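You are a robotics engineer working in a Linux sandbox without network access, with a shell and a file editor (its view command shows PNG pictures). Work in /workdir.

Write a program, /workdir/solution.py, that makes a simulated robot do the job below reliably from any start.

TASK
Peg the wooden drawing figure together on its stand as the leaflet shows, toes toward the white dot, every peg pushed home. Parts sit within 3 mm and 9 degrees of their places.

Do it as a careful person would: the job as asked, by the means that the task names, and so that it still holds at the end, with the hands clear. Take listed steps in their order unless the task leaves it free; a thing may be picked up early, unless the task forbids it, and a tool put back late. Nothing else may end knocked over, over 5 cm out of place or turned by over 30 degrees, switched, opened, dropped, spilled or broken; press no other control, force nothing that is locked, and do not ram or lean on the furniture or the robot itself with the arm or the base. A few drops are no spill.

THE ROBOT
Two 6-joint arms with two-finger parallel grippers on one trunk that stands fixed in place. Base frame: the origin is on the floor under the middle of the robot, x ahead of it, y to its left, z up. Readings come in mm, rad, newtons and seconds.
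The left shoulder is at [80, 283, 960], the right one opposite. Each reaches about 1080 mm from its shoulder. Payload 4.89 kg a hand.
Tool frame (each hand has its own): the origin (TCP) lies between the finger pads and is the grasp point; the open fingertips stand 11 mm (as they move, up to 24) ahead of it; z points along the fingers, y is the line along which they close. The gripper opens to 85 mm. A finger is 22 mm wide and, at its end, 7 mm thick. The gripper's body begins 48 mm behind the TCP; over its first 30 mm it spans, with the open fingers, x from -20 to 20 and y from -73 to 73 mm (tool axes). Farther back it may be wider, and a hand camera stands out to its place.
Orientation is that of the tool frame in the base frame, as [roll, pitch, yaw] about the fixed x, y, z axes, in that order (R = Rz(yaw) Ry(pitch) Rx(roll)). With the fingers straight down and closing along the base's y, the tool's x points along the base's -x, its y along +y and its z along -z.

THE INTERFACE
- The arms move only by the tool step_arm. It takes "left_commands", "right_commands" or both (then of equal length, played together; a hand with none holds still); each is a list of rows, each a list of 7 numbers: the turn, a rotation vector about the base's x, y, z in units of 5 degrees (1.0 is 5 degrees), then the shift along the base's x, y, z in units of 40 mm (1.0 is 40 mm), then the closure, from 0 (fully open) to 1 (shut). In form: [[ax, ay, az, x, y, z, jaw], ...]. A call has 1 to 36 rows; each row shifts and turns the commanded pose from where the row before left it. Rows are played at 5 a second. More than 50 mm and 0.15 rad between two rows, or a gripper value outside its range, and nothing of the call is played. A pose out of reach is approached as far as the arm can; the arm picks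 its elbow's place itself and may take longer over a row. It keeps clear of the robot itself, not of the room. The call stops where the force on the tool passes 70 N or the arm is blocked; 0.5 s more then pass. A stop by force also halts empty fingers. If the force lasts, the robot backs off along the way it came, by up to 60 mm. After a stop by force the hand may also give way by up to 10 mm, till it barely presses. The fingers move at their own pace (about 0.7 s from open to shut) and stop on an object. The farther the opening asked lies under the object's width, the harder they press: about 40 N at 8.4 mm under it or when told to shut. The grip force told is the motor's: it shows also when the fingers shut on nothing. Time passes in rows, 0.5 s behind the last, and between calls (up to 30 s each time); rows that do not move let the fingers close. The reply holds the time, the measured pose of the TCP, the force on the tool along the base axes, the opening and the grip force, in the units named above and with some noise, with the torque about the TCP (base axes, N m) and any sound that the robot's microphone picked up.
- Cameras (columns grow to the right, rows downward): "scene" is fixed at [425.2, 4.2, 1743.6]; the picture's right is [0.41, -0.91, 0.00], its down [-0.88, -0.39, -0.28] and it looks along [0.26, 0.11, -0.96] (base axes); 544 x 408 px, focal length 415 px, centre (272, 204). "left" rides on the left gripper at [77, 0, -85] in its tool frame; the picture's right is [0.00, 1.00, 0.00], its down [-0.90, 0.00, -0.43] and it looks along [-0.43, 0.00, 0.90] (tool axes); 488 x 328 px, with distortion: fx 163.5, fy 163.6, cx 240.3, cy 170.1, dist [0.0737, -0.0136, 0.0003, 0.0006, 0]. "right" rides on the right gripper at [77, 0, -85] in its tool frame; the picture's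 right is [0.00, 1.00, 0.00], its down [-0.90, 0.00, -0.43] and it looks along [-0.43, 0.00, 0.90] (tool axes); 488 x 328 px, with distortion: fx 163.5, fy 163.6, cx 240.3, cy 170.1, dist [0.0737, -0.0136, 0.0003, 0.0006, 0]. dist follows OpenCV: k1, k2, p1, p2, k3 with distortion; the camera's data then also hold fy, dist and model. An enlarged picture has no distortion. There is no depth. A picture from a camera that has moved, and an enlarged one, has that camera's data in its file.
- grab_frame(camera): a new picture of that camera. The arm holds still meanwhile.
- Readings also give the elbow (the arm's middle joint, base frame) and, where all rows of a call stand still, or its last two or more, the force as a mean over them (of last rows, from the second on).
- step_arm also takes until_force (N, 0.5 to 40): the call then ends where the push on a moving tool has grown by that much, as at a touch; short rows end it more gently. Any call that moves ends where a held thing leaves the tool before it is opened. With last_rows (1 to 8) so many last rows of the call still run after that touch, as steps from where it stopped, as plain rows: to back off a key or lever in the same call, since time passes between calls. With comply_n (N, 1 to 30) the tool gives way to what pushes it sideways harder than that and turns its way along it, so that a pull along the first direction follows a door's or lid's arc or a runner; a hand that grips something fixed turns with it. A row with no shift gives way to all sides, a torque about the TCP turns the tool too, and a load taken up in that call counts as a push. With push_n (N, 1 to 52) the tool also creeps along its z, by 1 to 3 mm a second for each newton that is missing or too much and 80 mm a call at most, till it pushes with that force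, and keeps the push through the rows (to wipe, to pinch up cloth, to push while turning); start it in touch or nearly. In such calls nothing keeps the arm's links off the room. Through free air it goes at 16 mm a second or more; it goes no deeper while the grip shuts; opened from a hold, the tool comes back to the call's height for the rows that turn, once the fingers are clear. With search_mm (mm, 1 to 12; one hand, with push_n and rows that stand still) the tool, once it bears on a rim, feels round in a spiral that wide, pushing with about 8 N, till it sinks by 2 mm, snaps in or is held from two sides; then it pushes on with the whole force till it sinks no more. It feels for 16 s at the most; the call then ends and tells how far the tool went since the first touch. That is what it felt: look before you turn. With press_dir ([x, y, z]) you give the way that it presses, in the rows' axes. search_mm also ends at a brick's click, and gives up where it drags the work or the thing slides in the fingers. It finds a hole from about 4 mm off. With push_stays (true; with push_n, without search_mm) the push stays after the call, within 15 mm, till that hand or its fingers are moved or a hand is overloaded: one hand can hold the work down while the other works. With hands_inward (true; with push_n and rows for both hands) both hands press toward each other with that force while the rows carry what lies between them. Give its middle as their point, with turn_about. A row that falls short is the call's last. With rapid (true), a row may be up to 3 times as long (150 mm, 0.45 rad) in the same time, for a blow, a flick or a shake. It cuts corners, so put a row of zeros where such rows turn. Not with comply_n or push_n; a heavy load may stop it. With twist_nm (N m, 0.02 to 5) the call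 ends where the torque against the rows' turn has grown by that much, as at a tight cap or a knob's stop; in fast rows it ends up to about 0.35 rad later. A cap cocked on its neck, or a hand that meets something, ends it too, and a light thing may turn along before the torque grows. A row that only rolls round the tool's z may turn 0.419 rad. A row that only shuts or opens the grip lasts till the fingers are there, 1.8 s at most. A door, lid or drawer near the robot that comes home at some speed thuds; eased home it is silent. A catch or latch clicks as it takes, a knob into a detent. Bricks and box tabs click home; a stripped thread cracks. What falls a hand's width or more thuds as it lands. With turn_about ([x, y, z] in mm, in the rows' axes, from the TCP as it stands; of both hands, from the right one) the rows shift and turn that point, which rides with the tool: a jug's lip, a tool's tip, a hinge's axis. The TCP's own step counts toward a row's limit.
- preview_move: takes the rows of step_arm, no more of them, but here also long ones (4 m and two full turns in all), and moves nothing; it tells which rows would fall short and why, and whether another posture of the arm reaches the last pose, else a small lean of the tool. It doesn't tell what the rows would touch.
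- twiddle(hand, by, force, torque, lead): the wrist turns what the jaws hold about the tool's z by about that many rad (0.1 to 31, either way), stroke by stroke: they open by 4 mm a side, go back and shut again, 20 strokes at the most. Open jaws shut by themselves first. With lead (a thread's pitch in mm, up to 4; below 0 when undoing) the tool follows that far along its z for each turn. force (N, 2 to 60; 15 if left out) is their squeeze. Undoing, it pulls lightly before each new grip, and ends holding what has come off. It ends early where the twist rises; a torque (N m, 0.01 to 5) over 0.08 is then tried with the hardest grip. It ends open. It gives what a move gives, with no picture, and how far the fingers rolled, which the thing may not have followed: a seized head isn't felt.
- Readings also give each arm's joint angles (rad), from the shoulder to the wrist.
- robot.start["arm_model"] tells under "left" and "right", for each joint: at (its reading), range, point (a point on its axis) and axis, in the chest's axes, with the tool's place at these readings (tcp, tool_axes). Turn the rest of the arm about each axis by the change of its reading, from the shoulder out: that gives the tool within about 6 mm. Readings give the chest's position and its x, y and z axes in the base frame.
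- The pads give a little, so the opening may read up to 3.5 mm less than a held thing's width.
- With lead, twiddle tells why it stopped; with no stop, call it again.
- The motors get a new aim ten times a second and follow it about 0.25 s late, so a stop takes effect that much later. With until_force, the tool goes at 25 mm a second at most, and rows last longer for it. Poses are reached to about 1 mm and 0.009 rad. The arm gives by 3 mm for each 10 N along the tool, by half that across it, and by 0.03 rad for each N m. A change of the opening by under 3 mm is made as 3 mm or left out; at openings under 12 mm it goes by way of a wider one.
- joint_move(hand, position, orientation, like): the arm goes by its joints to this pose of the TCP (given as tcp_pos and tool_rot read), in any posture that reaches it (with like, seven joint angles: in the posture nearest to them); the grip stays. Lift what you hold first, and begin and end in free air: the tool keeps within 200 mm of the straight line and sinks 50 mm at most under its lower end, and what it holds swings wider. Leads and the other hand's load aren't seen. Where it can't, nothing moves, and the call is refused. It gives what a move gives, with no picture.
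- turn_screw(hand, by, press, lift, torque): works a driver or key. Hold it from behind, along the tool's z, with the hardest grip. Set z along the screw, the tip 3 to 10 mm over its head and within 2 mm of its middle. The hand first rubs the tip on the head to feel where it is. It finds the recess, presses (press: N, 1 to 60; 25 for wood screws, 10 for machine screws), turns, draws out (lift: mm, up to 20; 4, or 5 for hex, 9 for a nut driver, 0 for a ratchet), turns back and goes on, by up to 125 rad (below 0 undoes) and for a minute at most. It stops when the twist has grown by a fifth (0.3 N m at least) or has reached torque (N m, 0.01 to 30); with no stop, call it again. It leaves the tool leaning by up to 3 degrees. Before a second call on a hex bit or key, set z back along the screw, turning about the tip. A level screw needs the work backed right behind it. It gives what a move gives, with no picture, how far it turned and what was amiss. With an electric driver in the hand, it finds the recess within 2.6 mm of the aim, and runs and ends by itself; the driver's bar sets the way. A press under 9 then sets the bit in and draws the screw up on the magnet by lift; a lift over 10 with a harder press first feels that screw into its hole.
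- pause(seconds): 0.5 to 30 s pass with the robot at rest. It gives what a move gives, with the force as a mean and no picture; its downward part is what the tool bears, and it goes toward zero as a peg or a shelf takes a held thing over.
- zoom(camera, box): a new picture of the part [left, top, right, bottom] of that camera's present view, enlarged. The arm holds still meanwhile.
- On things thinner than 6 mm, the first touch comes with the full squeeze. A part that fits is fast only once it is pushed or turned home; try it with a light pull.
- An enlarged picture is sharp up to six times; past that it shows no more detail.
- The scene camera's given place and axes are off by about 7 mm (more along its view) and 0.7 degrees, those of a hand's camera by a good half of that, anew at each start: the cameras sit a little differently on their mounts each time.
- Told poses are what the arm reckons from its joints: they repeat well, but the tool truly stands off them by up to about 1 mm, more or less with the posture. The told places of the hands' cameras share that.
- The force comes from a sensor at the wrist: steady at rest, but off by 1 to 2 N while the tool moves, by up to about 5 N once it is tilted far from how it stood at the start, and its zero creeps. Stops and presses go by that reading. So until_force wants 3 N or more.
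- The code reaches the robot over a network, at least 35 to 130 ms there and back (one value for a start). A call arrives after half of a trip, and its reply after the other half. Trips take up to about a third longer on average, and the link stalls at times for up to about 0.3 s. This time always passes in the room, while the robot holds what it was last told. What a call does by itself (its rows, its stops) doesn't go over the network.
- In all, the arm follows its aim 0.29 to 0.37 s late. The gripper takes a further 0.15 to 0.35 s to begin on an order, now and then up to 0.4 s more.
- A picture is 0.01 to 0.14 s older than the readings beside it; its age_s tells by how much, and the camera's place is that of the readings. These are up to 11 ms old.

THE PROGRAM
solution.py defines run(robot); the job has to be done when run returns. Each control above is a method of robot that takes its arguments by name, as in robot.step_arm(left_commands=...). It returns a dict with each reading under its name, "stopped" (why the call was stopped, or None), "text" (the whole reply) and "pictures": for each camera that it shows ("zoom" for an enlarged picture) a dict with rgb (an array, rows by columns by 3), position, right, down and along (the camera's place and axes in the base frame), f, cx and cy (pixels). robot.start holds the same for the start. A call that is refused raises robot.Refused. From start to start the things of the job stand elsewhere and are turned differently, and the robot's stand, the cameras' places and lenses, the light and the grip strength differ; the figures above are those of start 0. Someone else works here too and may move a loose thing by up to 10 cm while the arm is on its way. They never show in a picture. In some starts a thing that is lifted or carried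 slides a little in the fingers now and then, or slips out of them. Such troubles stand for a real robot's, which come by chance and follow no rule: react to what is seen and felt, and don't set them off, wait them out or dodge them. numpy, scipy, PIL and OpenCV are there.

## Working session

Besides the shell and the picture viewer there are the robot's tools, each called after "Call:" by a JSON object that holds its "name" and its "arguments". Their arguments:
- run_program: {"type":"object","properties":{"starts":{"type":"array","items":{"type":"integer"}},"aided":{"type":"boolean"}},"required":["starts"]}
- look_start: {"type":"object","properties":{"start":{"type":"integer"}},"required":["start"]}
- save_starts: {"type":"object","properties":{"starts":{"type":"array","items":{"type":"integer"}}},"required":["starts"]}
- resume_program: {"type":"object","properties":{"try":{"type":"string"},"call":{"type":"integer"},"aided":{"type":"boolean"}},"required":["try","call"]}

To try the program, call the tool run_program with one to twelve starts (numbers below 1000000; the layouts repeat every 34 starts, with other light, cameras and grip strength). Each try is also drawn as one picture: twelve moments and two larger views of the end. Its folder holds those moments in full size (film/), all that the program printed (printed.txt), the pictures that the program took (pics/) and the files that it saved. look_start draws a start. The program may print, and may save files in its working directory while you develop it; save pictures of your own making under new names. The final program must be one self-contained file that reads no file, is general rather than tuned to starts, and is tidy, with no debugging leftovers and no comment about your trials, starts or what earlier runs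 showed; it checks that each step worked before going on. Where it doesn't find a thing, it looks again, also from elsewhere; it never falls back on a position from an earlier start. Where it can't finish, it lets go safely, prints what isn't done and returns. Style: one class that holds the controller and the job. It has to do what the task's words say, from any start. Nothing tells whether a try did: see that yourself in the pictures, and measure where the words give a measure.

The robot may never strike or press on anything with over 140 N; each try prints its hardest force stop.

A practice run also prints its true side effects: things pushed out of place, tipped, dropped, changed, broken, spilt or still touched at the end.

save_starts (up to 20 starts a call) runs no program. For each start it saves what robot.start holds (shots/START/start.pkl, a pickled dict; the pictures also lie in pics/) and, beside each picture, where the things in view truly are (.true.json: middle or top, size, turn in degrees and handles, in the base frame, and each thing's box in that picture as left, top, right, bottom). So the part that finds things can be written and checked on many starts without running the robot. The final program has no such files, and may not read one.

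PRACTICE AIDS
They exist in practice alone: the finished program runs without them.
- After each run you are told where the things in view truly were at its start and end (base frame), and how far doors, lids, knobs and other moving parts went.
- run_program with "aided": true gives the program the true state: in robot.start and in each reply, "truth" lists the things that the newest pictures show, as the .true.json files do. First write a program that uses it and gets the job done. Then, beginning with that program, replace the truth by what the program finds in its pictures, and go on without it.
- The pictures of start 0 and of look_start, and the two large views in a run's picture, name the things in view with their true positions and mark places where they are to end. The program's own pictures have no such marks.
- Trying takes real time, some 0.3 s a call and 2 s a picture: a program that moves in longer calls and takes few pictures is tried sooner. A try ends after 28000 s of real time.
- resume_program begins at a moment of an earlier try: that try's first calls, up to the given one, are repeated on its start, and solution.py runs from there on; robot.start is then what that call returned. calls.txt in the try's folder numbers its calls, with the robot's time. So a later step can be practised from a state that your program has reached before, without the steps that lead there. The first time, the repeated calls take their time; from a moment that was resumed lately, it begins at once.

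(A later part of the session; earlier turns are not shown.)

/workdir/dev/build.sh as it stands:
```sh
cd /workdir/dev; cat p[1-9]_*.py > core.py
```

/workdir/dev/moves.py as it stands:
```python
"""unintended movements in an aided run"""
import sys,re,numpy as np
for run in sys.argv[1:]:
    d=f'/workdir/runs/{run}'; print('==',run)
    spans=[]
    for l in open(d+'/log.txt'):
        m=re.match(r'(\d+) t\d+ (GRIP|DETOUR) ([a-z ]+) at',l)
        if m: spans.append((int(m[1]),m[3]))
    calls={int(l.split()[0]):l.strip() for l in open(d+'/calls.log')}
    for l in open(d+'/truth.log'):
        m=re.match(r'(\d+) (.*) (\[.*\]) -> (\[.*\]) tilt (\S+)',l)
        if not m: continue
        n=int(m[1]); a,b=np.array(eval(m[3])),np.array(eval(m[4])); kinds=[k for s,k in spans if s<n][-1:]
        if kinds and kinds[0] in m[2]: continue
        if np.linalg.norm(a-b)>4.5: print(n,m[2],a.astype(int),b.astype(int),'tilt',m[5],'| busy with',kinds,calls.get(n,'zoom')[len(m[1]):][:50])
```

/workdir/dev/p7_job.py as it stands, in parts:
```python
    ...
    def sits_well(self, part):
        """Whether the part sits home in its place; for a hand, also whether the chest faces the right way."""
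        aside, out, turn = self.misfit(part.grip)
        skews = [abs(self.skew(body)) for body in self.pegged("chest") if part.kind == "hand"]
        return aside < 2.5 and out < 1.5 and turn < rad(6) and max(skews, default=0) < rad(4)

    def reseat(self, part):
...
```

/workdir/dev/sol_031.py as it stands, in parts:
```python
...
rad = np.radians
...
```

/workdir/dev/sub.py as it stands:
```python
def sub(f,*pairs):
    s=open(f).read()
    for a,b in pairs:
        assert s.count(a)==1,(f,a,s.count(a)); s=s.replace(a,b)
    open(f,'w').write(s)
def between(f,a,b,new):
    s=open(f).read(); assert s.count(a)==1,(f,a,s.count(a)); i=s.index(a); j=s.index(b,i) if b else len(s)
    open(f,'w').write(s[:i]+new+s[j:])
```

Call:
{"name": "run_program", "arguments": {"starts": [45,46,51,52,68,69,70], "aided": true}}

```text
start 45: the program ran to its end; ended at 1908 s after 1605 calls; force stops 0; side effects: none; picture: runs/032_start45/film.png
truly, at the start (base frame, mm): figure stand middle [775.0, 186.0, 748.0], turned -17.0 degrees; wooden foot middle [958.0, 172.0, 753.0], turned -158.0 degrees; wooden shin middle [740.0, 463.0, 772.0], turned -90.0 degrees; wooden thigh middle [944.0, 507.0, 747.0], turned -101.0 degrees; wooden foot middle [766.0, 31.0, 753.0], turned 15.0 degrees; wooden shin middle [930.0, -163.0, 772.0], turned -90.0 degrees; wooden thigh middle [972.0, -107.0, 749.0], turned 81.0 degrees; wooden pelvis middle [787.0, 306.0, 757.0], turned -167.0 degrees; waist ball middle [841.0, -208.0, 752.0], turned -122.0 degrees; wooden chest middle [657.0, -52.0, 759.0], turned 130.0 degrees; wooden neck middle [880.0, 165.0, 750.0], turned 146.0 degrees; wooden head middle [656.0, -197.0, 750.0], turned 56.0 degrees; red beret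 middle [969.0, 361.0, 748.0], turned -152.0 degrees; wooden upper arm middle [889.0, 380.0, 764.0], turned -39.0 degrees; wooden forearm middle [675.0, 177.0, 760.0], turned 60.0 degrees; wooden hand middle [740.0, 385.0, 758.0], turned -90.0 degrees
truly, at the end (base frame, mm): figure stand middle [775.0, 185.0, 748.0], turned -17.0 degrees; wooden foot middle [784.0, 173.0, 763.0], turned -17.0 degrees; wooden shin middle [787.0, 182.0, 801.0], turned -104.0 degrees; wooden thigh middle [763.0, 189.0, 858.0], turned 56.0 degrees; wooden foot middle [760.0, 181.0, 763.0], turned -17.0 degrees; wooden shin middle [763.0, 189.0, 801.0], turned -40.0 degrees; wooden thigh middle [787.0, 182.0, 858.0], turned 72.0 degrees; wooden pelvis middle [775.0, 186.0, 902.0], turned 162.0 degrees; waist ball middle [774.0, 186.0, 925.0], turned -38.0 degrees; wooden chest middle [774.0, 186.0, 958.0], turned 161.0 degrees; wooden neck middle [774.0, 186.0, 985.0], turned -44.0 degrees; wooden head middle [774.0, 186.0, 1007.0], turned 37.0 degrees; red beret middle [774.0, 186.0, 1028.0], turned -70.0 degrees; wooden upper arm middle [735.0, 199.0, 997.0], turned -19.0 degrees; wooden forearm middle [835.0, 166.0, 1029.0], turned 47.0 degrees; wooden hand middle [852.0, 161.0, 1053.0], turned -17.0 degrees
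The figure stands whole on its stand.

start 46: the program ran to its end; ended at 2126 s after 1900 calls; force stops 0; side effects: none; picture: runs/032_start46/film.png
truly, at the start (base frame, mm): figure stand middle [850.0, 89.0, 748.0], turned -8.0 degrees; wooden foot middle [728.0, 307.0, 753.0], turned -125.0 degrees; wooden shin middle [690.0, 413.0, 772.0], turned -90.0 degrees; wooden thigh middle [627.0, 416.0, 747.0], turned 71.0 degrees; wooden foot middle [684.0, 59.0, 753.0], turned -20.0 degrees; wooden shin middle [880.0, -213.0, 772.0], turned -90.0 degrees; wooden thigh middle [826.0, -143.0, 747.0], turned -157.0 degrees; wooden pelvis middle [826.0, 329.0, 757.0], turned -27.0 degrees; waist ball middle [624.0, -271.0, 752.0], turned 0.0 degrees; wooden chest middle [686.0, -12.0, 767.0], turned 172.0 degrees; wooden neck middle [805.0, 185.0, 750.0], turned 78.0 degrees; wooden head middle [629.0, 65.0, 758.0], turned -15.0 degrees; red beret middle [909.0, 299.0, 748.0], turned -153.0 degrees; wooden upper arm middle [847.0, 226.0, 764.0], turned 98.0 degrees; wooden forearm middle [633.0, 176.0, 760.0], turned -13.0 degrees; wooden hand middle [690.0, 335.0, 758.0], turned -90.0 degrees
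truly, at the end (base frame, mm): figure stand middle [850.0, 88.0, 748.0], turned -8.0 degrees; wooden foot middle [836.0, 81.0, 763.0], turned -7.0 degrees; wooden shin middle [862.0, 86.0, 801.0], turned -170.0 degrees; wooden thigh middle [837.0, 89.0, 858.0], turned 81.0 degrees; wooden foot middle [861.0, 77.0, 763.0], turned -8.0 degrees; wooden shin middle [837.0, 89.0, 801.0], turned -62.0 degrees; wooden thigh middle [862.0, 86.0, 858.0], turned 111.0 degrees; wooden pelvis middle [849.0, 88.0, 902.0], turned -8.0 degrees; waist ball middle [849.0, 88.0, 925.0], turned 117.0 degrees; wooden chest middle [849.0, 88.0, 958.0], turned 172.0 degrees; wooden neck middle [849.0, 88.0, 985.0], turned -139.0 degrees; wooden head middle [849.0, 88.0, 1007.0], turned -170.0 degrees; red beret middle [849.0, 88.0, 1028.0], turned -104.0 degrees; wooden upper arm middle [808.0, 93.0, 997.0], turned 172.0 degrees; wooden forearm middle [786.0, 97.0, 1029.0], turned -98.0 degrees; wooden hand middle [930.0, 76.0, 1053.0], turned -8.0 degrees
Setback at 403 s: the left arm was stopped on its way: stopped in row 8 (left hand): the held thing left the tool; the commanded pose is now the measured one.
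Setback at 464 s: the left arm was stopped on its way: stopped in row 14 (left hand): the held thing left the tool; the commanded pose is now the measured one.
Setback at 1042 s: the left hand did not get hold of the beret.
Setback at 1548 s: the right arm was stopped on its way: stopped in row 17 (right hand): the held thing left the tool; the commanded pose is now the measured one.
The figure stands whole on its stand.

start 51: the program ran to its end; ended at 1888 s after 1547 calls; force stops 0; side effects: none; picture: runs/032_start51/film.png
truly, at the start (base frame, mm): figure stand middle [882.0, 134.0, 748.0], turned -9.0 degrees; wooden foot middle [765.0, 133.0, 753.0], turned -179.0 degrees; wooden shin middle [740.0, 413.0, 772.0], turned -90.0 degrees; wooden thigh middle [698.0, 407.0, 747.0], turned -25.0 degrees; wooden foot middle [969.0, 16.0, 753.0], turned -114.0 degrees; wooden shin middle [930.0, -213.0, 772.0], turned -90.0 degrees; wooden thigh middle [933.0, -275.0, 747.0], turned 32.0 degrees; wooden pelvis middle [743.0, 76.0, 757.0], turned 61.0 degrees; waist ball middle [779.0, -178.0, 752.0], turned 32.0 degrees; wooden chest middle [746.0, 5.0, 767.0], turned -8.0 degrees; wooden neck middle [791.0, 230.0, 750.0], turned 117.0 degrees; wooden head middle [908.0, 19.0, 758.0], turned -25.0 degrees; red beret middle [872.0, 338.0, 749.0], turned 7.0 degrees; wooden upper arm middle [763.0, 252.0, 764.0], turned 129.0 degrees; wooden forearm middle [676.0, 314.0, 760.0], turned 3.0 degrees; wooden hand middle [740.0, 335.0, 758.0], turned -90.0 degrees
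truly, at the end (base frame, mm): figure stand middle [880.0, 133.0, 748.0], turned -9.0 degrees; wooden foot middle [891.0, 122.0, 763.0], turned -9.0 degrees; wooden shin middle [867.0, 135.0, 801.0], turned 33.0 degrees; wooden thigh middle [867.0, 134.0, 858.0], turned 83.0 degrees; wooden foot middle [866.0, 126.0, 763.0], turned -9.0 degrees; wooden shin middle [892.0, 131.0, 801.0], turned -8.0 degrees; wooden thigh middle [892.0, 131.0, 858.0], turned 94.0 degrees; wooden pelvis middle [880.0, 133.0, 902.0], turned 172.0 degrees; waist ball middle [880.0, 133.0, 925.0], turned 23.0 degrees; wooden chest middle [879.0, 133.0, 958.0], turned -8.0 degrees; wooden neck middle [879.0, 133.0, 985.0], turned -119.0 degrees; wooden head middle [879.0, 133.0, 1007.0], turned -18.0 degrees; red beret middle [879.0, 133.0, 1028.0], turned -16.0 degrees; wooden upper arm middle [921.0, 127.0, 997.0], turned 111.0 degrees; wooden forearm middle [942.0, 124.0, 1029.0], turned 57.0 degrees; wooden hand middle [960.0, 121.0, 1054.0], turned -8.0 degrees
The figure stands whole on its stand.

start 52: the program ran to its end; ended at 2202 s after 1840 calls; force stops 0; side effects: none; picture: runs/032_start52/film.png
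truly, at the start (base frame, mm): figure stand middle [894.0, 18.0, 748.0], turned -91.0 degrees; wooden foot middle [917.0, 113.0, 753.0], turned 91.0 degrees; wooden shin middle [740.0, 313.0, 772.0], turned -90.0 degrees; wooden thigh middle [996.0, 330.0, 765.0], turned 93.0 degrees; wooden foot middle [703.0, -88.0, 753.0], turned -32.0 degrees; wooden shin middle [930.0, -313.0, 772.0], turned -90.0 degrees; wooden thigh middle [797.0, -322.0, 747.0], turned -3.0 degrees; wooden pelvis middle [766.0, -18.0, 757.0], turned 163.0 degrees; waist ball middle [788.0, -267.0, 752.0], turned 127.0 degrees; wooden chest middle [781.0, -122.0, 751.0], turned 81.0 degrees; wooden neck middle [865.0, 168.0, 750.0], turned 106.0 degrees; wooden head middle [681.0, -18.0, 758.0], turned -170.0 degrees; red beret middle [780.0, 227.0, 749.0], turned -97.0 degrees; wooden upper arm middle [757.0, 76.0, 764.0], turned 60.0 degrees; wooden forearm middle [678.0, 227.0, 760.0], turned -56.0 degrees; wooden hand middle [740.0, 235.0, 758.0], turned -90.0 degrees
truly, at the end (base frame, mm): figure stand middle [894.0, 16.0, 748.0], turned -92.0 degrees; wooden foot middle [884.0, 4.0, 763.0], turned -93.0 degrees; wooden shin middle [894.0, 29.0, 801.0], turned 1.0 degrees; wooden thigh middle [894.0, 29.0, 858.0], turned 55.0 degrees; wooden foot middle [886.0, 29.0, 763.0], turned -92.0 degrees; wooden shin middle [893.0, 4.0, 801.0], turned 50.0 degrees; wooden thigh middle [893.0, 3.0, 858.0], turned 148.0 degrees; wooden pelvis middle [894.0, 16.0, 902.0], turned 87.0 degrees; waist ball middle [894.0, 16.0, 925.0], turned -139.0 degrees; wooden chest middle [894.0, 16.0, 958.0], turned -92.0 degrees; wooden neck middle [894.0, 16.0, 985.0], turned 135.0 degrees; wooden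 head middle [894.0, 16.0, 1007.0], turned 107.0 degrees; red beret middle [894.0, 16.0, 1028.0], turned -104.0 degrees; wooden upper arm middle [895.0, 58.0, 997.0], turned 178.0 degrees; wooden forearm middle [896.0, 79.0, 1029.0], turned 89.0 degrees; wooden hand middle [896.0, 97.0, 1053.0], turned -102.0 degrees
Setback at 356 s: the right arm was stopped on its way: stopped in row 30 (right hand): the held thing left the tool; the commanded pose is now the measured one.
Setback at 1515 s: the right arm was stopped on its way: stopped in row 32 (right hand): the held thing left the tool; the commanded pose is now the measured one.
The figure stands whole on its stand.
Setback at 2041 s: there is no way to grip the hand in the figure.
Setback at 2117 s: there is no way to grip the hand in the figure.

start 68: the program ran to its end; ended at 1960 s after 1576 calls; force stops 0; side effects: none; picture: runs/032_start68/film.png
truly, at the start (base frame, mm): figure stand middle [805.0, 150.0, 748.0], turned -90.0 degrees; wooden foot middle [724.0, 257.0, 753.0], turned 148.0 degrees; wooden shin middle [690.0, 463.0, 772.0], turned -90.0 degrees; wooden thigh middle [650.0, 498.0, 747.0], turned 127.0 degrees; wooden foot middle [914.0, 27.0, 753.0], turned 2.0 degrees; wooden shin middle [880.0, -163.0, 772.0], turned -90.0 degrees; wooden thigh middle [938.0, -137.0, 747.0], turned 171.0 degrees; wooden pelvis middle [827.0, 325.0, 757.0], turned 108.0 degrees; waist ball middle [642.0, -81.0, 752.0], turned 54.0 degrees; wooden chest middle [656.0, 188.0, 767.0], turned -69.0 degrees; wooden neck middle [752.0, 387.0, 750.0], turned 74.0 degrees; wooden head middle [699.0, 79.0, 758.0], turned -80.0 degrees; red beret middle [915.0, 164.0, 749.0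], turned -22.0 degrees; wooden upper arm middle [845.0, 396.0, 764.0], turned 169.0 degrees; wooden forearm middle [644.0, 362.0, 760.0], turned -178.0 degrees; wooden hand middle [690.0, 385.0, 758.0], turned -90.0 degrees
truly, at the end (base frame, mm): figure stand middle [804.0, 149.0, 748.0], turned -90.0 degrees; wooden foot middle [795.0, 137.0, 763.0], turned -90.0 degrees; wooden shin middle [805.0, 162.0, 801.0], turned -5.0 degrees; wooden thigh middle [805.0, 162.0, 858.0], turned -14.0 degrees; wooden foot middle [796.0, 162.0, 763.0], turned -90.0 degrees; wooden shin middle [804.0, 137.0, 801.0], turned -164.0 degrees; wooden thigh middle [804.0, 137.0, 858.0], turned 136.0 degrees; wooden pelvis middle [804.0, 149.0, 902.0], turned -91.0 degrees; waist ball middle [804.0, 149.0, 925.0], turned 149.0 degrees; wooden chest middle [804.0, 149.0, 958.0], turned -90.0 degrees; wooden neck middle [804.0, 149.0, 985.0], turned 118.0 degrees; wooden head middle [804.0, 149.0, 1007.0], turned -169.0 degrees; red beret middle [804.0, 149.0, 1028.0], turned 122.0 degrees; wooden upper arm middle [804.0, 191.0, 997.0], turned 26.0 degrees; wooden forearm middle [805.0, 213.0, 1029.0], turned -126.0 degrees; wooden hand middle [805.0, 231.0, 1053.0], turned -90.0 degrees
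The figure stands whole on its stand.

start 69: the program ran to its end; ended at 1914 s after 1599 calls; force stops 0; side effects: none; picture: runs/032_start69/film.png
truly, at the start (base frame, mm): figure stand middle [689.0, 54.0, 748.0], turned 131.0 degrees; wooden foot middle [738.0, 262.0, 753.0], turned -171.0 degrees; wooden shin middle [690.0, 363.0, 772.0], turned -90.0 degrees; wooden thigh middle [630.0, 386.0, 747.0], turned 177.0 degrees; wooden foot middle [611.0, -172.0, 753.0], turned -17.0 degrees; wooden shin middle [879.0, -263.0, 772.0], turned -90.0 degrees; wooden thigh middle [750.0, -377.0, 739.0], turned 44.0 degrees; wooden pelvis middle [823.0, 155.0, 757.0], turned -136.0 degrees; waist ball middle [913.0, -300.0, 752.0], turned -115.0 degrees; wooden chest middle [879.0, -107.0, 769.0], turned -90.0 degrees; wooden neck middle [897.0, 125.0, 750.0], turned -40.0 degrees; wooden head middle [883.0, 19.0, 758.0], turned 3.0 degrees; red beret middle [829.0, 279.0, 749.0], turned -165.0 degrees; wooden upper arm middle [674.0, 166.0, 764.0], turned 134.0 degrees; wooden forearm middle [614.0, 348.0, 760.0], turned -71.0 degrees; wooden hand middle [690.0, 285.0, 758.0], turned -90.0 degrees
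truly, at the end (base frame, mm): figure stand middle [688.0, 54.0, 748.0], turned 132.0 degrees; wooden foot middle [686.0, 69.0, 763.0], turned 132.0 degrees; wooden shin middle [680.0, 63.0, 801.0], turned -140.0 degrees; wooden thigh middle [680.0, 63.0, 858.0], turned 42.0 degrees; wooden foot middle [703.0, 51.0, 763.0], turned 131.0 degrees; wooden shin middle [697.0, 45.0, 801.0], turned -137.0 degrees; wooden thigh middle [697.0, 45.0, 858.0], turned 124.0 degrees; wooden pelvis middle [688.0, 54.0, 902.0], turned 133.0 degrees; wooden chest middle [688.0, 54.0, 958.0], turned -49.0 degrees; wooden neck middle [689.0, 54.0, 985.0], turned 83.0 degrees; wooden head middle [689.0, 54.0, 1007.0], turned 43.0 degrees; red beret middle [689.0, 54.0, 1028.0], turned 34.0 degrees; wooden upper arm middle [661.0, 85.0, 997.0], turned 97.0 degrees; wooden forearm middle [647.0, 102.0, 1029.0], turned 165.0 degrees; wooden hand middle [635.0, 116.0, 1053.0], turned -51.0 degrees; wooden upper arm middle [716.0, 22.0, 997.0], turned -113.0 degrees
The figure stands whole on its stand.

start 70: the program ran to its end; ended at 1765 s after 1563 calls; force stops 0; side effects: none; picture: runs/032_start70/film.png
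truly, at the start (base frame, mm): figure stand middle [830.0, -9.0, 748.0], turned -177.0 degrees; wooden foot middle [665.0, -16.0, 753.0], turned -60.0 degrees; wooden shin middle [690.0, 313.0, 772.0], turned -90.0 degrees; wooden thigh middle [812.0, 322.0, 747.0], turned 170.0 degrees; wooden foot middle [619.0, -42.0, 753.0], turned 8.0 degrees; wooden shin middle [880.0, -313.0, 772.0], turned -90.0 degrees; wooden thigh middle [652.0, -218.0, 747.0], turned 179.0 degrees; wooden pelvis middle [679.0, 32.0, 757.0], turned 12.0 degrees; waist ball middle [654.0, -325.0, 752.0], turned -32.0 degrees; wooden chest middle [829.0, -157.0, 751.0], turned 83.0 degrees; wooden neck middle [739.0, 113.0, 750.0], turned 128.0 degrees; wooden head middle [926.0, -62.0, 758.0], turned 78.0 degrees; red beret middle [685.0, 102.0, 749.0], turned -112.0 degrees; wooden upper arm middle [737.0, 164.0, 764.0], turned 126.0 degrees; wooden forearm middle [777.0, 361.0, 760.0], turned 38.0 degrees; wooden hand middle [690.0, 235.0, 758.0], turned -90.0 degrees
truly, at the end (base frame, mm): figure stand middle [828.0, -11.0, 748.0], turned -175.0 degrees; wooden foot middle [839.0, 0.0, 763.0], turned -175.0 degrees; wooden shin middle [840.0, -9.0, 801.0], turned -7.0 degrees; wooden thigh middle [840.0, -9.0, 858.0], turned -10.0 degrees; wooden foot middle [814.0, -3.0, 763.0], turned -174.0 degrees; wooden shin middle [815.0, -11.0, 801.0], turned -87.0 degrees; wooden thigh middle [815.0, -11.0, 858.0], turned 94.0 degrees; wooden pelvis middle [827.0, -10.0, 902.0], turned 5.0 degrees; waist ball middle [827.0, -10.0, 925.0], turned -27.0 degrees; wooden chest middle [827.0, -11.0, 958.0], turned -176.0 degrees; wooden neck middle [827.0, -10.0, 985.0], turned -118.0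 degrees; wooden head middle [827.0, -10.0, 1007.0], turned 23.0 degrees; red beret middle [827.0, -10.0, 1028.0], turned -48.0 degrees; wooden upper arm middle [869.0, -8.0, 997.0], turned -176.0 degrees; wooden forearm middle [764.0, -14.0, 1030.0], turned -65.0 degrees; wooden hand middle [909.0, -4.0, 1053.0], turned 4.0 degrees
The figure stands whole on its stand.
```

```bash
cd /workdir; for s in 45 46 51 52; do echo == $s; awk '/GRIP hand/{p=1} p' runs/032_start$s/log.txt | grep -E "GRIP|TRUE|sight|depth|seat|square|TWIST|RESEAT|SETBACK|miss" | cut -c1-100 | awk '{k=$2 $(NF)} !($2=="TRUE" && k==prev) {print} {prev=k}' | sed -E 's/ t[0-9]+//; s/ +/ /g; s/TRUE hand \[[^]]*\]/T/' | tr '\n' ';' | cut -c1-2600; echo; done
```

```text
== 45
1081 GRIP hand at[740 385 760] t0>33 l45/w8/d8/x3=2.0;1097 T tilt 36 yawerr -20.0;1098 T tilt 33 yawerr -1.0;1099 T tilt 33 yawerr -2.0;1110 sight [-0.8 0.9 -0.6 -0.3 0.9 18.0] [56 68 56 64] [101 104 88 97];1111 T tilt 34 yawerr 0.0;1112 T tilt 34 yawerr -1.0;1119 depth [0.1 0.1 -0.1 0.1 -0.1 -0.0] [-0.1 -0.2 1.4];1119 square -0.55;1120 T tilt 38 yawerr 1.0;1128 seat [-0.1 -1.3 -0.4 -0.7 -0.1 0.2] 0.78 0.2;1128 GRIP hand at[835 -164 760] t0>33 r8/w8/d9/x0=1.5;1158 sight [-0.1 -0.3 0.5 -1.7 -0.4 17.1] [28 34 38 48] [62 71 74 98];1162 T tilt 39 yawerr 1.0;1169 depth [0.1 0.1 0.3 0.4 -0.3 -0.1] [0.8 -0.2 -1.3];1169 square -0.66;1170 T tilt 38 yawerr 1.0;1177 seat [1.3 0.5 1.7 0.4 0.4 0.3] 0.9 -1.86;1238 seat [-0.1 -1.5 1.1 -0.6 -0.0 0.0] 0.87;1245 seat [0.8 0.7 -0.1 0.3 0.2 0.1] 0.8;1304 seat [0.1 -2.0 1.5 -0.6 -0.1 -0.0] 0.89;1304 TWIST -9;1304 RESEAT hand;1304 GRIP hand at[856 160 1055] t37>35 l75/w8/d19/x3=1.6;1317 T tilt 36 yawerr -12.0;1318 T tilt 36 yawerr -13.0;1321 T tilt 36 yawerr -12.0;1329 depth [-0.4 -0.3 0.1 -0.4 0.2 -0.0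] [1.0 -1.0 2.6];1329 square -1.0;1330 T tilt 38 yawerr -6.0;1338 seat [-0.2 -1.2 2.1 -0.3 0.5 0.3] 0.75 -3.81;1399 seat [0.1 -1.5 -7.8 -0.3 0.4 0.3] 0.83;1399 TWIST 7;1399 RESEAT hand;1399 GRIP hand at[855 160 1055] t36>35 l75/w8/d19/x3=1.6;1412 T tilt 37 yawerr -11.0;1414 T tilt 35 yawerr 8.0;1426 depth [0.6 1.3 1.1 -0.1 -0.9 -0.0] [-0.4 -1.3 3.3];1426 square -1.59;1427 T tilt 35 yawerr 9.0;1434 depth [0.5 1.3 1.7 -0.2 -0.8 0.1] [-0.5 -1.2 3.5];1434 square -0.71;1435 T tilt 37 yawerr 10.0;1443 seat [0.1 -0.3 3.7 -0.5 -0.0 0.1] 0.85 -11.52;1502 seat [0.2 -0.4 10.8 -0.5 -0.1 0.0] 0.89;1502 TWIST 0;1502 RESEAT hand;1502 GRIP hand at[855 160 1055] t36>35 l75/w8/d19/x3=1.6;1515 T tilt 37 yawerr 11.0;1517 T tilt 36 yawerr -2.0;1529 depth [0.2 -0.1 0.7 -0.5 -0.6 -0.2] [0.6 -1.4 2.8];1529 square -2.4;1530 T tilt 37 yawerr 1.0;1537 depth [0.1 0.4 1.2 -0.1 -0.7 -0.3] [0.4 -1.4 3.0];1537 square -0.2;1538 T tilt 38 yawerr 0.0;1546 seat [0.1 -1.8 2.9 -0.2 -0.0 0.4] 0.84 -13.11;1603 seat [0.2 -2.1 2.1 -0.2 -0.0 0.3] 0.87;

== 46
1244 GRIP hand at[690 335 761] t1>34 l68/w8/d12/x-3=2.2;1261 T tilt 33 yawerr -49.0;1265 T tilt 34 yawerr -36.0;1268 T tilt 31 yawerr -35.0;1278 sight [-1.5 3.2 0.7 5.1 0.2 26.3] [21 34 55 60] [12 15 63 71];1279 T tilt 34 yawerr -37.0;1281 T tilt 34 yawerr -36.0;1288 depth [-0.3 0.1 -0.0 0.2 -0.3 -0.2] [-0.6 0.3 -0.3];1288 square 0.66;1289 T tilt 38 yawerr -40.0;1296 seat [1.4 -2.0 -33.0 -0.4 0.3 0.2] 0.86 15.14;1296 RESEAT hand;1296 GRIP hand at[933 75 1056] t37>35 l75/w8/d19/x3=1.6;1306 T tilt 36 yawerr 0.0;1310 T tilt 36 yawerr 1.0;1318 depth [-0.0 -0.1 0.0 -0.5 -0.3 -0.3] [-0.3 -0.2 -0.8];1318 square 0.45;1319 T tilt 37 yawerr 0.0;1320 T tilt 37 yawerr -1.0;1327 seat [-0.4 -1.4 -2.4 -0.3 -0.1 0.0] 0.93 3.58;1327 GRIP hand at[785 -214 761] t1>33 r0/w8/d8/x0=1.4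;1342 T tilt 37 yawerr -2.0;1343 SETBACK RuntimeError the right arm was stopped on its way: stopped in row 17 (right han;1404 GRIP none;1412 T tilt 37 yawerr -3.0;1474 GRIP hand at[732 -26 742] t90>33 r68/w15/d3/x8=6.9;1505 sight [-0.1 0.4 -0.4 2.7 -1.4 16.4] [53 59 36 39] [73 82 96 105];1507 T tilt 38 yawerr -4.0;1508 T tilt 38 yawerr -5.0;1514 depth [0.5 2.2 -0.2 -0.2 0.1 -0.1] [1.8 2.4 -1.6];1514 square 0.47;1515 T tilt 37 yawerr -5.0;1522 seat [-0.5 -1.8 -0.4 -0.5 0.0 -0.1] 0.83 -2.45;1569 seat [-0.4 -1.7 -4.2 -0.2 -0.1 -0.1] 0.85;1577 seat [-0.3 -2.3 -0.7 -0.5 -0.1 0.1] 0.88;1635 seat [-0.2 -1.9 -4.2 -0.2 -0.1 -0.1] 0.77;1635 TWIST 7;1635 RESEAT hand;1635 GRIP hand at[933 76 1056] t37>36 l75/w8/d19/x3=1.6;1648 T tilt 35 yawerr 8.0;1649 T tilt 35 yawerr 9.0;1659 depth [0.3 1.0 0.1 0.2 -0.4 0.0] [-0.1 -0.7 -0.2];1659 square 0.42;1660 T tilt 38 yawerr 6.0;1667 seat [-0.2 -1.9 -0.2 -0.3 -0.4 0.1] 0.79 0.46;1718 seat [-0.3 -2.2 5.5 -0.3 -0.3 -0.0] 0.87;1718 TWIST -9;1718 RESEAT hand;1718 GRIP hand at[933 76 1056] t38>36 l75/w8/d19/x3=1.6;1731 T tilt 38 yawerr 7.0;1733 T tilt 35 yawerr -10.0;1734 T tilt 35 yawerr -11.0;1745 depth [0.2 -0.2 -0.4 0.1 -0.8 -0.2] [-0.8 -0.6 -0.8];1745 square 0.28;1746 T tilt 37 yawerr -12.0;1754 seat [-0.2 -0.6 -0.0 -0.1 0.1 0.1] 0.87 2.29;1806 seat [-0.3 -0.8 -10.1 -0.1 0.1 -0.1] 0.89;1806 TWIST 0;1806 RESEAT hand;1806 GRIP hand at[932 75 1056] t37>36 l75/w8/d19/x3=1.6;1819 T tilt 36 yawerr -13.0;1821 T tilt 35 yawerr 0.0;1833 depth [0.4 0.0 -0.3 -0.3 -1.0 0.1] [-0.2 -0.5 -0.4];1833 square 0.1;1834 T tilt 38 yawerr 0.0;1842 seat [-0.3 -1.4 -2.4 -0.4 -0.1 0.1] 0.88 2.64;1897 seat [-0.2 -1.7 0.0 -0.4 -0.1 -0.1] 0.9;

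== 51
1046 GRIP hand at[739 336 762] t1>32 l68/w8/d12/x-3=2.6;1064 T tilt 33 yawerr -54.0;1065 T tilt 32 yawerr -33.0;1080 sight [0.3 -1.0 0.1 -0.4 -0.6 16.9] [25 33 44 50] [13 14 83 97];1081 T tilt 31 yawerr -33.0;1090 depth [0.2 0.7 -0.2 0.3 -0.3 -0.2] [1.1 -1.3 0.6];1090 square 0.17;1091 T tilt 35 yawerr -35.0;1098 seat [0.1 -0.7 -29.2 -0.5 0.2 0.0] 0.77 1.88;1098 RESEAT hand;1098 GRIP hand at[960 121 1058] t34>33 l75/w8/d19/x3=1.6;1111 T tilt 34 yawerr 0.0;1115 T tilt 34 yawerr 1.0;1122 depth [-0.0 0.6 0.2 -0.3 0.1 0.2] [0.3 -1.2 1.4];1122 square 0.16;1123 T tilt 36 yawerr 2.0;1129 seat [-0.6 -1.2 -0.6 -0.6 -0.1 0.2] 0.79 7.91;1129 GRIP hand at[834 -212 762] t0>33 r0/w8/d8/x0=1.4;1159 sight [0.4 -2.2 -0.9 -2.2 2.0 18.1] [38 44 41 48] [82 86 100 107];1169 depth [-0.5 0.2 0.2 0.4 -0.4 0.1] [0.4 2.1 -0.2];1169 square 0.02;1177 seat [0.7 1.5 1.8 0.4 0.2 -0.1] 0.87 -1.21;1229 seat [-0.5 -1.3 0.9 -0.5 -0.1 0.1] 0.82;1236 seat [0.7 1.7 0.2 0.4 0.2 0.1] 0.82;1287 seat [-0.2 -1.6 1.8 -0.4 -0.0 0.0] 0.86;1287 TWIST -9;1287 RESEAT hand;1287 GRIP hand at[960 121 1057] t35>34 l75/w8/d19/x3=1.6;1298 T tilt 36 yawerr 3.0;1300 T tilt 34 yawerr -10.0;1310 depth [-0.2 0.9 -0.3 -0.2 0.1 -0.4] [0.3 -1.4 1.7];1310 square 0.15;1311 T tilt 35 yawerr -9.0;1317 seat [0.4 -0.3 -0.4 -0.2 0.1 0.1] 0.82 -2.41;1371 seat [0.2 -0.5 -10.0 -0.2 0.1 0.2] 0.82;1371 TWIST 7;1371 RESEAT hand;1371 GRIP hand at[959 121 1058] t34>34 l75/w8/d19/x3=1.6;1384 T tilt 35 yawerr -12.0;1386 T tilt 34 yawerr 9.0;1390 T tilt 34 yawerr 8.0;1391 T tilt 34 yawerr 9.0;1398 depth [-0.1 0.4 -0.2 -0.0 -0.9 -0.1] [-0.6 -0.9 1.7];1398 square 0.09;1399 T tilt 37 yawerr 7.0;1406 seat [0.1 -0.3 -0.1 -0.7 -0.0 0.1] 0.8 3.11;1457 seat [0.2 -0.7 5.6 -0.7 -0.1 -0.0] 0.82;1457 TWIST 0;1457 RESEAT hand;1457 GRIP hand at[960 122 1057]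 t35>34 l75/w8/d19/x3=1.6;1468 T tilt 36 yawerr 8.0;1470 T tilt 36 yawerr 1.0;1481 depth [0.5 -0.3 0.1 -0.1 0.0 0.4] [-0.2 -1.7 1.3];1481 square -0.35;1482 T tilt 38 yawerr 1.0;1489 seat [0.0 -1.2 -0.5 -0.6 -0.0 0.2] 0.85 -0.87;1545 seat [0.1 -1.6 0.8 -0.5 -0.0 0.1] 0.85;

== 52
1340 GRIP hand at[740 235 761] t0>33 l23/w8/d8/x1=2.1;1356 T tilt 34 yawerr 0.0;1369 sight [-0.9 -0.3 0.3 0.2 -0.6 16.9] [16 30 47 53] [31 45 98 106];1377 sight [-0.5 -0.6 -1.6 0.1 -0.3 17.0] [14 19 44 53 52 55] [34 42 98 106 112 116];1378 T tilt 35 yawerr 2.0;1387 depth [0.8 -1.6 -0.2 -0.1 -0.1 -0.1] [-1.6 1.1 0.6];1387 square 1.26;1388 T tilt 35 yawerr 1.0;1394 depth [1.0 -1.4 -1.0 -0.2 -0.2 -0.0] [-2.4 1.6 -0.5];1394 square 0.94;1395 T tilt 38 yawerr 3.0;1402 seat [-0.4 -0.9 0.5 -0.9 -0.2 0.5] 0.82 0.99;1402 GRIP hand at[835 -313 761] t1>32 r15/w8/d8/x1=1.8;1435 sight [-0.2 -0.7 0.6 -1.8 -0.7 17.4] [21 25 40 55] [59 63 85 105];1439 T tilt 38 yawerr 5.0;1446 depth [0.3 -0.4 0.1 0.2 -0.2 0.0] [0.4 0.3 -0.8];1446 square 0.66;1454 seat [1.0 0.8 0.7 0.3 0.3 0.1] 0.8 -0.07;1510 seat [-0.6 -0.1 1.5 -0.6 -0.0 0.4] 0.57;1517 seat [0.5 0.7 -2.3 0.2 0.1 0.1] 0.79;1588 seat [-0.7 0.8 2.2 -0.4 0.1 0.2] 0.63;1588 TWIST -9;1588 RESEAT hand;1588 GRIP hand at[896 100 1056] t37>36 l8/w15/d6/x-0=2.5;1599 T tilt 36 yawerr 2.0;1601 T tilt 35 yawerr -12.0;1616 depth [-0.2 -0.0 0.5 0.8 -0.4 0.2] [-0.9 0.3 0.4];1616 square 0.26;1617 T tilt 37 yawerr -10.0;1624 seat [-0.4 -1.1 0.4 0.2 -0.5 0.5] 0.66 5.32;1696 seat [1.9 -1.4 172.1 -0.1 0.4 0.2] 0.69;1696 TWIST 7;1696 RESEAT hand;1696 SETBACK RuntimeError there is no way to grip the hand in the figure;1766 seat [1.8 -1.6 165.4 -0.0 0.3 0.1] 0.68;1766 TWIST 0;1766 RESEAT hand;1766 SETBACK RuntimeError there is no way to grip the hand in the figure;1838 seat [1.8 -1.5 165.5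 -0.1 0.3 0.1] 0.67;
```

```bash
cd /workdir; for s in 68 69 70; do echo == $s; awk '/GRIP hand/{p=1} p' runs/032_start$s/log.txt | grep -E "TRUE|seat|TWIST|SETBACK|miss" | sed -E 's/^[0-9]+ //; s/t[0-9]+ //; s/ +/ /g; s/TRUE hand \[[^]]*\] tilt [0-9]+ yawerr/T/; s/seat \[[^ ]+ [^ ]+ ([^ ]+) [^]]*\] ([^ ]+).*/est \1 (\2)/' | uniq | tr '\n' ';' | cut -c1-1200; echo; done; python dev/moves.py 032_start{45,46,51,52,68,69,70} | cut -c1-170 | head -60
```

```text
== 68
 est -1.1 (0.8);T -1.0;T 0.0;T -2.0; est -2.3 (0.83); est -0.3 (0.9); est -1.7 (0.84); est -1.4 (0.88); TWIST 7;T -2.0;T 9.0;T 5.0; est -2.4 (0.86); est 5.1 (0.87); TWIST -9;T 6.0;T -11.0;T -9.0; est 1.8 (0.86); est -8.4 (0.9); TWIST 0;T -12.0;T -11.0;T -1.0;T 0.0; est -0.4 (0.77); est -0.6 (0.91);

== 69
 est 0.5 (0.83);T -1.0;T -2.0;T -3.0;T -2.0;T -1.0; est 0.9 (0.85); est 3.7 (0.86); est 1.0 (0.83); est -1.4 (0.85); TWIST -9;T -3.0;T -12.0;T -11.0;T -10.0; est 0.7 (0.91); est -8.3 (0.82); TWIST 7;T -11.0;T 8.0;T 9.0;T 6.0; est -0.4 (0.86); est 3.4 (0.79); TWIST 0;T 3.0;T 4.0;T -1.0;T -3.0; est -0.6 (0.81); est -2.6 (0.75);

== 70
 est 0.8 (0.83);T 0.0;T -1.0;T 0.0;T -1.0;T 4.0;T 5.0; est 3.7 (0.92); est 0.6 (0.83); est 4.2 (0.84); est 4.4 (0.88); TWIST -9;T 4.0;T -12.0;T -11.0;T -10.0; est 3.2 (0.91); est -6.1 (0.85); TWIST 7;T -9.0;T 7.0; est -2.4 (0.86); est 5.6 (0.84); TWIST 0;T 5.0;T -2.0;T 0.0;T -1.0; est 2.8 (0.84); est 1.6 (0.89);

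== 032_start45
== 032_start46
== 032_start51
== 032_start52
== 032_start68
== 032_start69
1068 wooden pelvis [689  52 902] [686  57 902] tilt 1 | busy with ['hand']  step_arm {'right_commands': 9, 'until_force': 4} 
1068 wooden upper arm [662  84 998] [659  89 998] tilt 33 | busy with ['hand']  step_arm {'right_commands': 9, 'until_force': 4} 
1068 wooden forearm [ 648  100 1029] [ 645  105 1030] tilt 36 | busy with ['hand']  step_arm {'right_commands': 9, 'until_force': 4} 
1078 wooden upper arm [659  89 998] [661  85 997] tilt 33 | busy with ['hand']  step_arm {'right_commands': 1} 1385.8 [744.6, -9.
== 032_start70
```

```bash
cd /workdir/dev; python - <<'E'
from sub import *
sub('p7_job.py',('''        return aside < 2.5 and out < 1.5 and turn < rad(6) and max(skews, default=0) < rad(4)
''','''        limit = rad(5 if part.kind == "hand" else 6)
        return aside < 2.5 and out < 1.5 and turn < limit and max(skews, default=0) < rad(4)
'''))
E
sh build.sh; python final.py; cp ../solution.py sol_033.py; diff sol_031.py sol_033.py; rm -f ../runs/03[02]_*/ck_*.pkl
```

```text
2414 lines, longest 120
2153c2153,2154
<         return aside < 2.5 and out < 1.5 and turn < rad(6) and max(skews, default=0) < rad(4)
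---
>         limit = rad(5 if part.kind == "hand" else 6)
>         return aside < 2.5 and out < 1.5 and turn < limit and max(skews, default=0) < rad(4)
```

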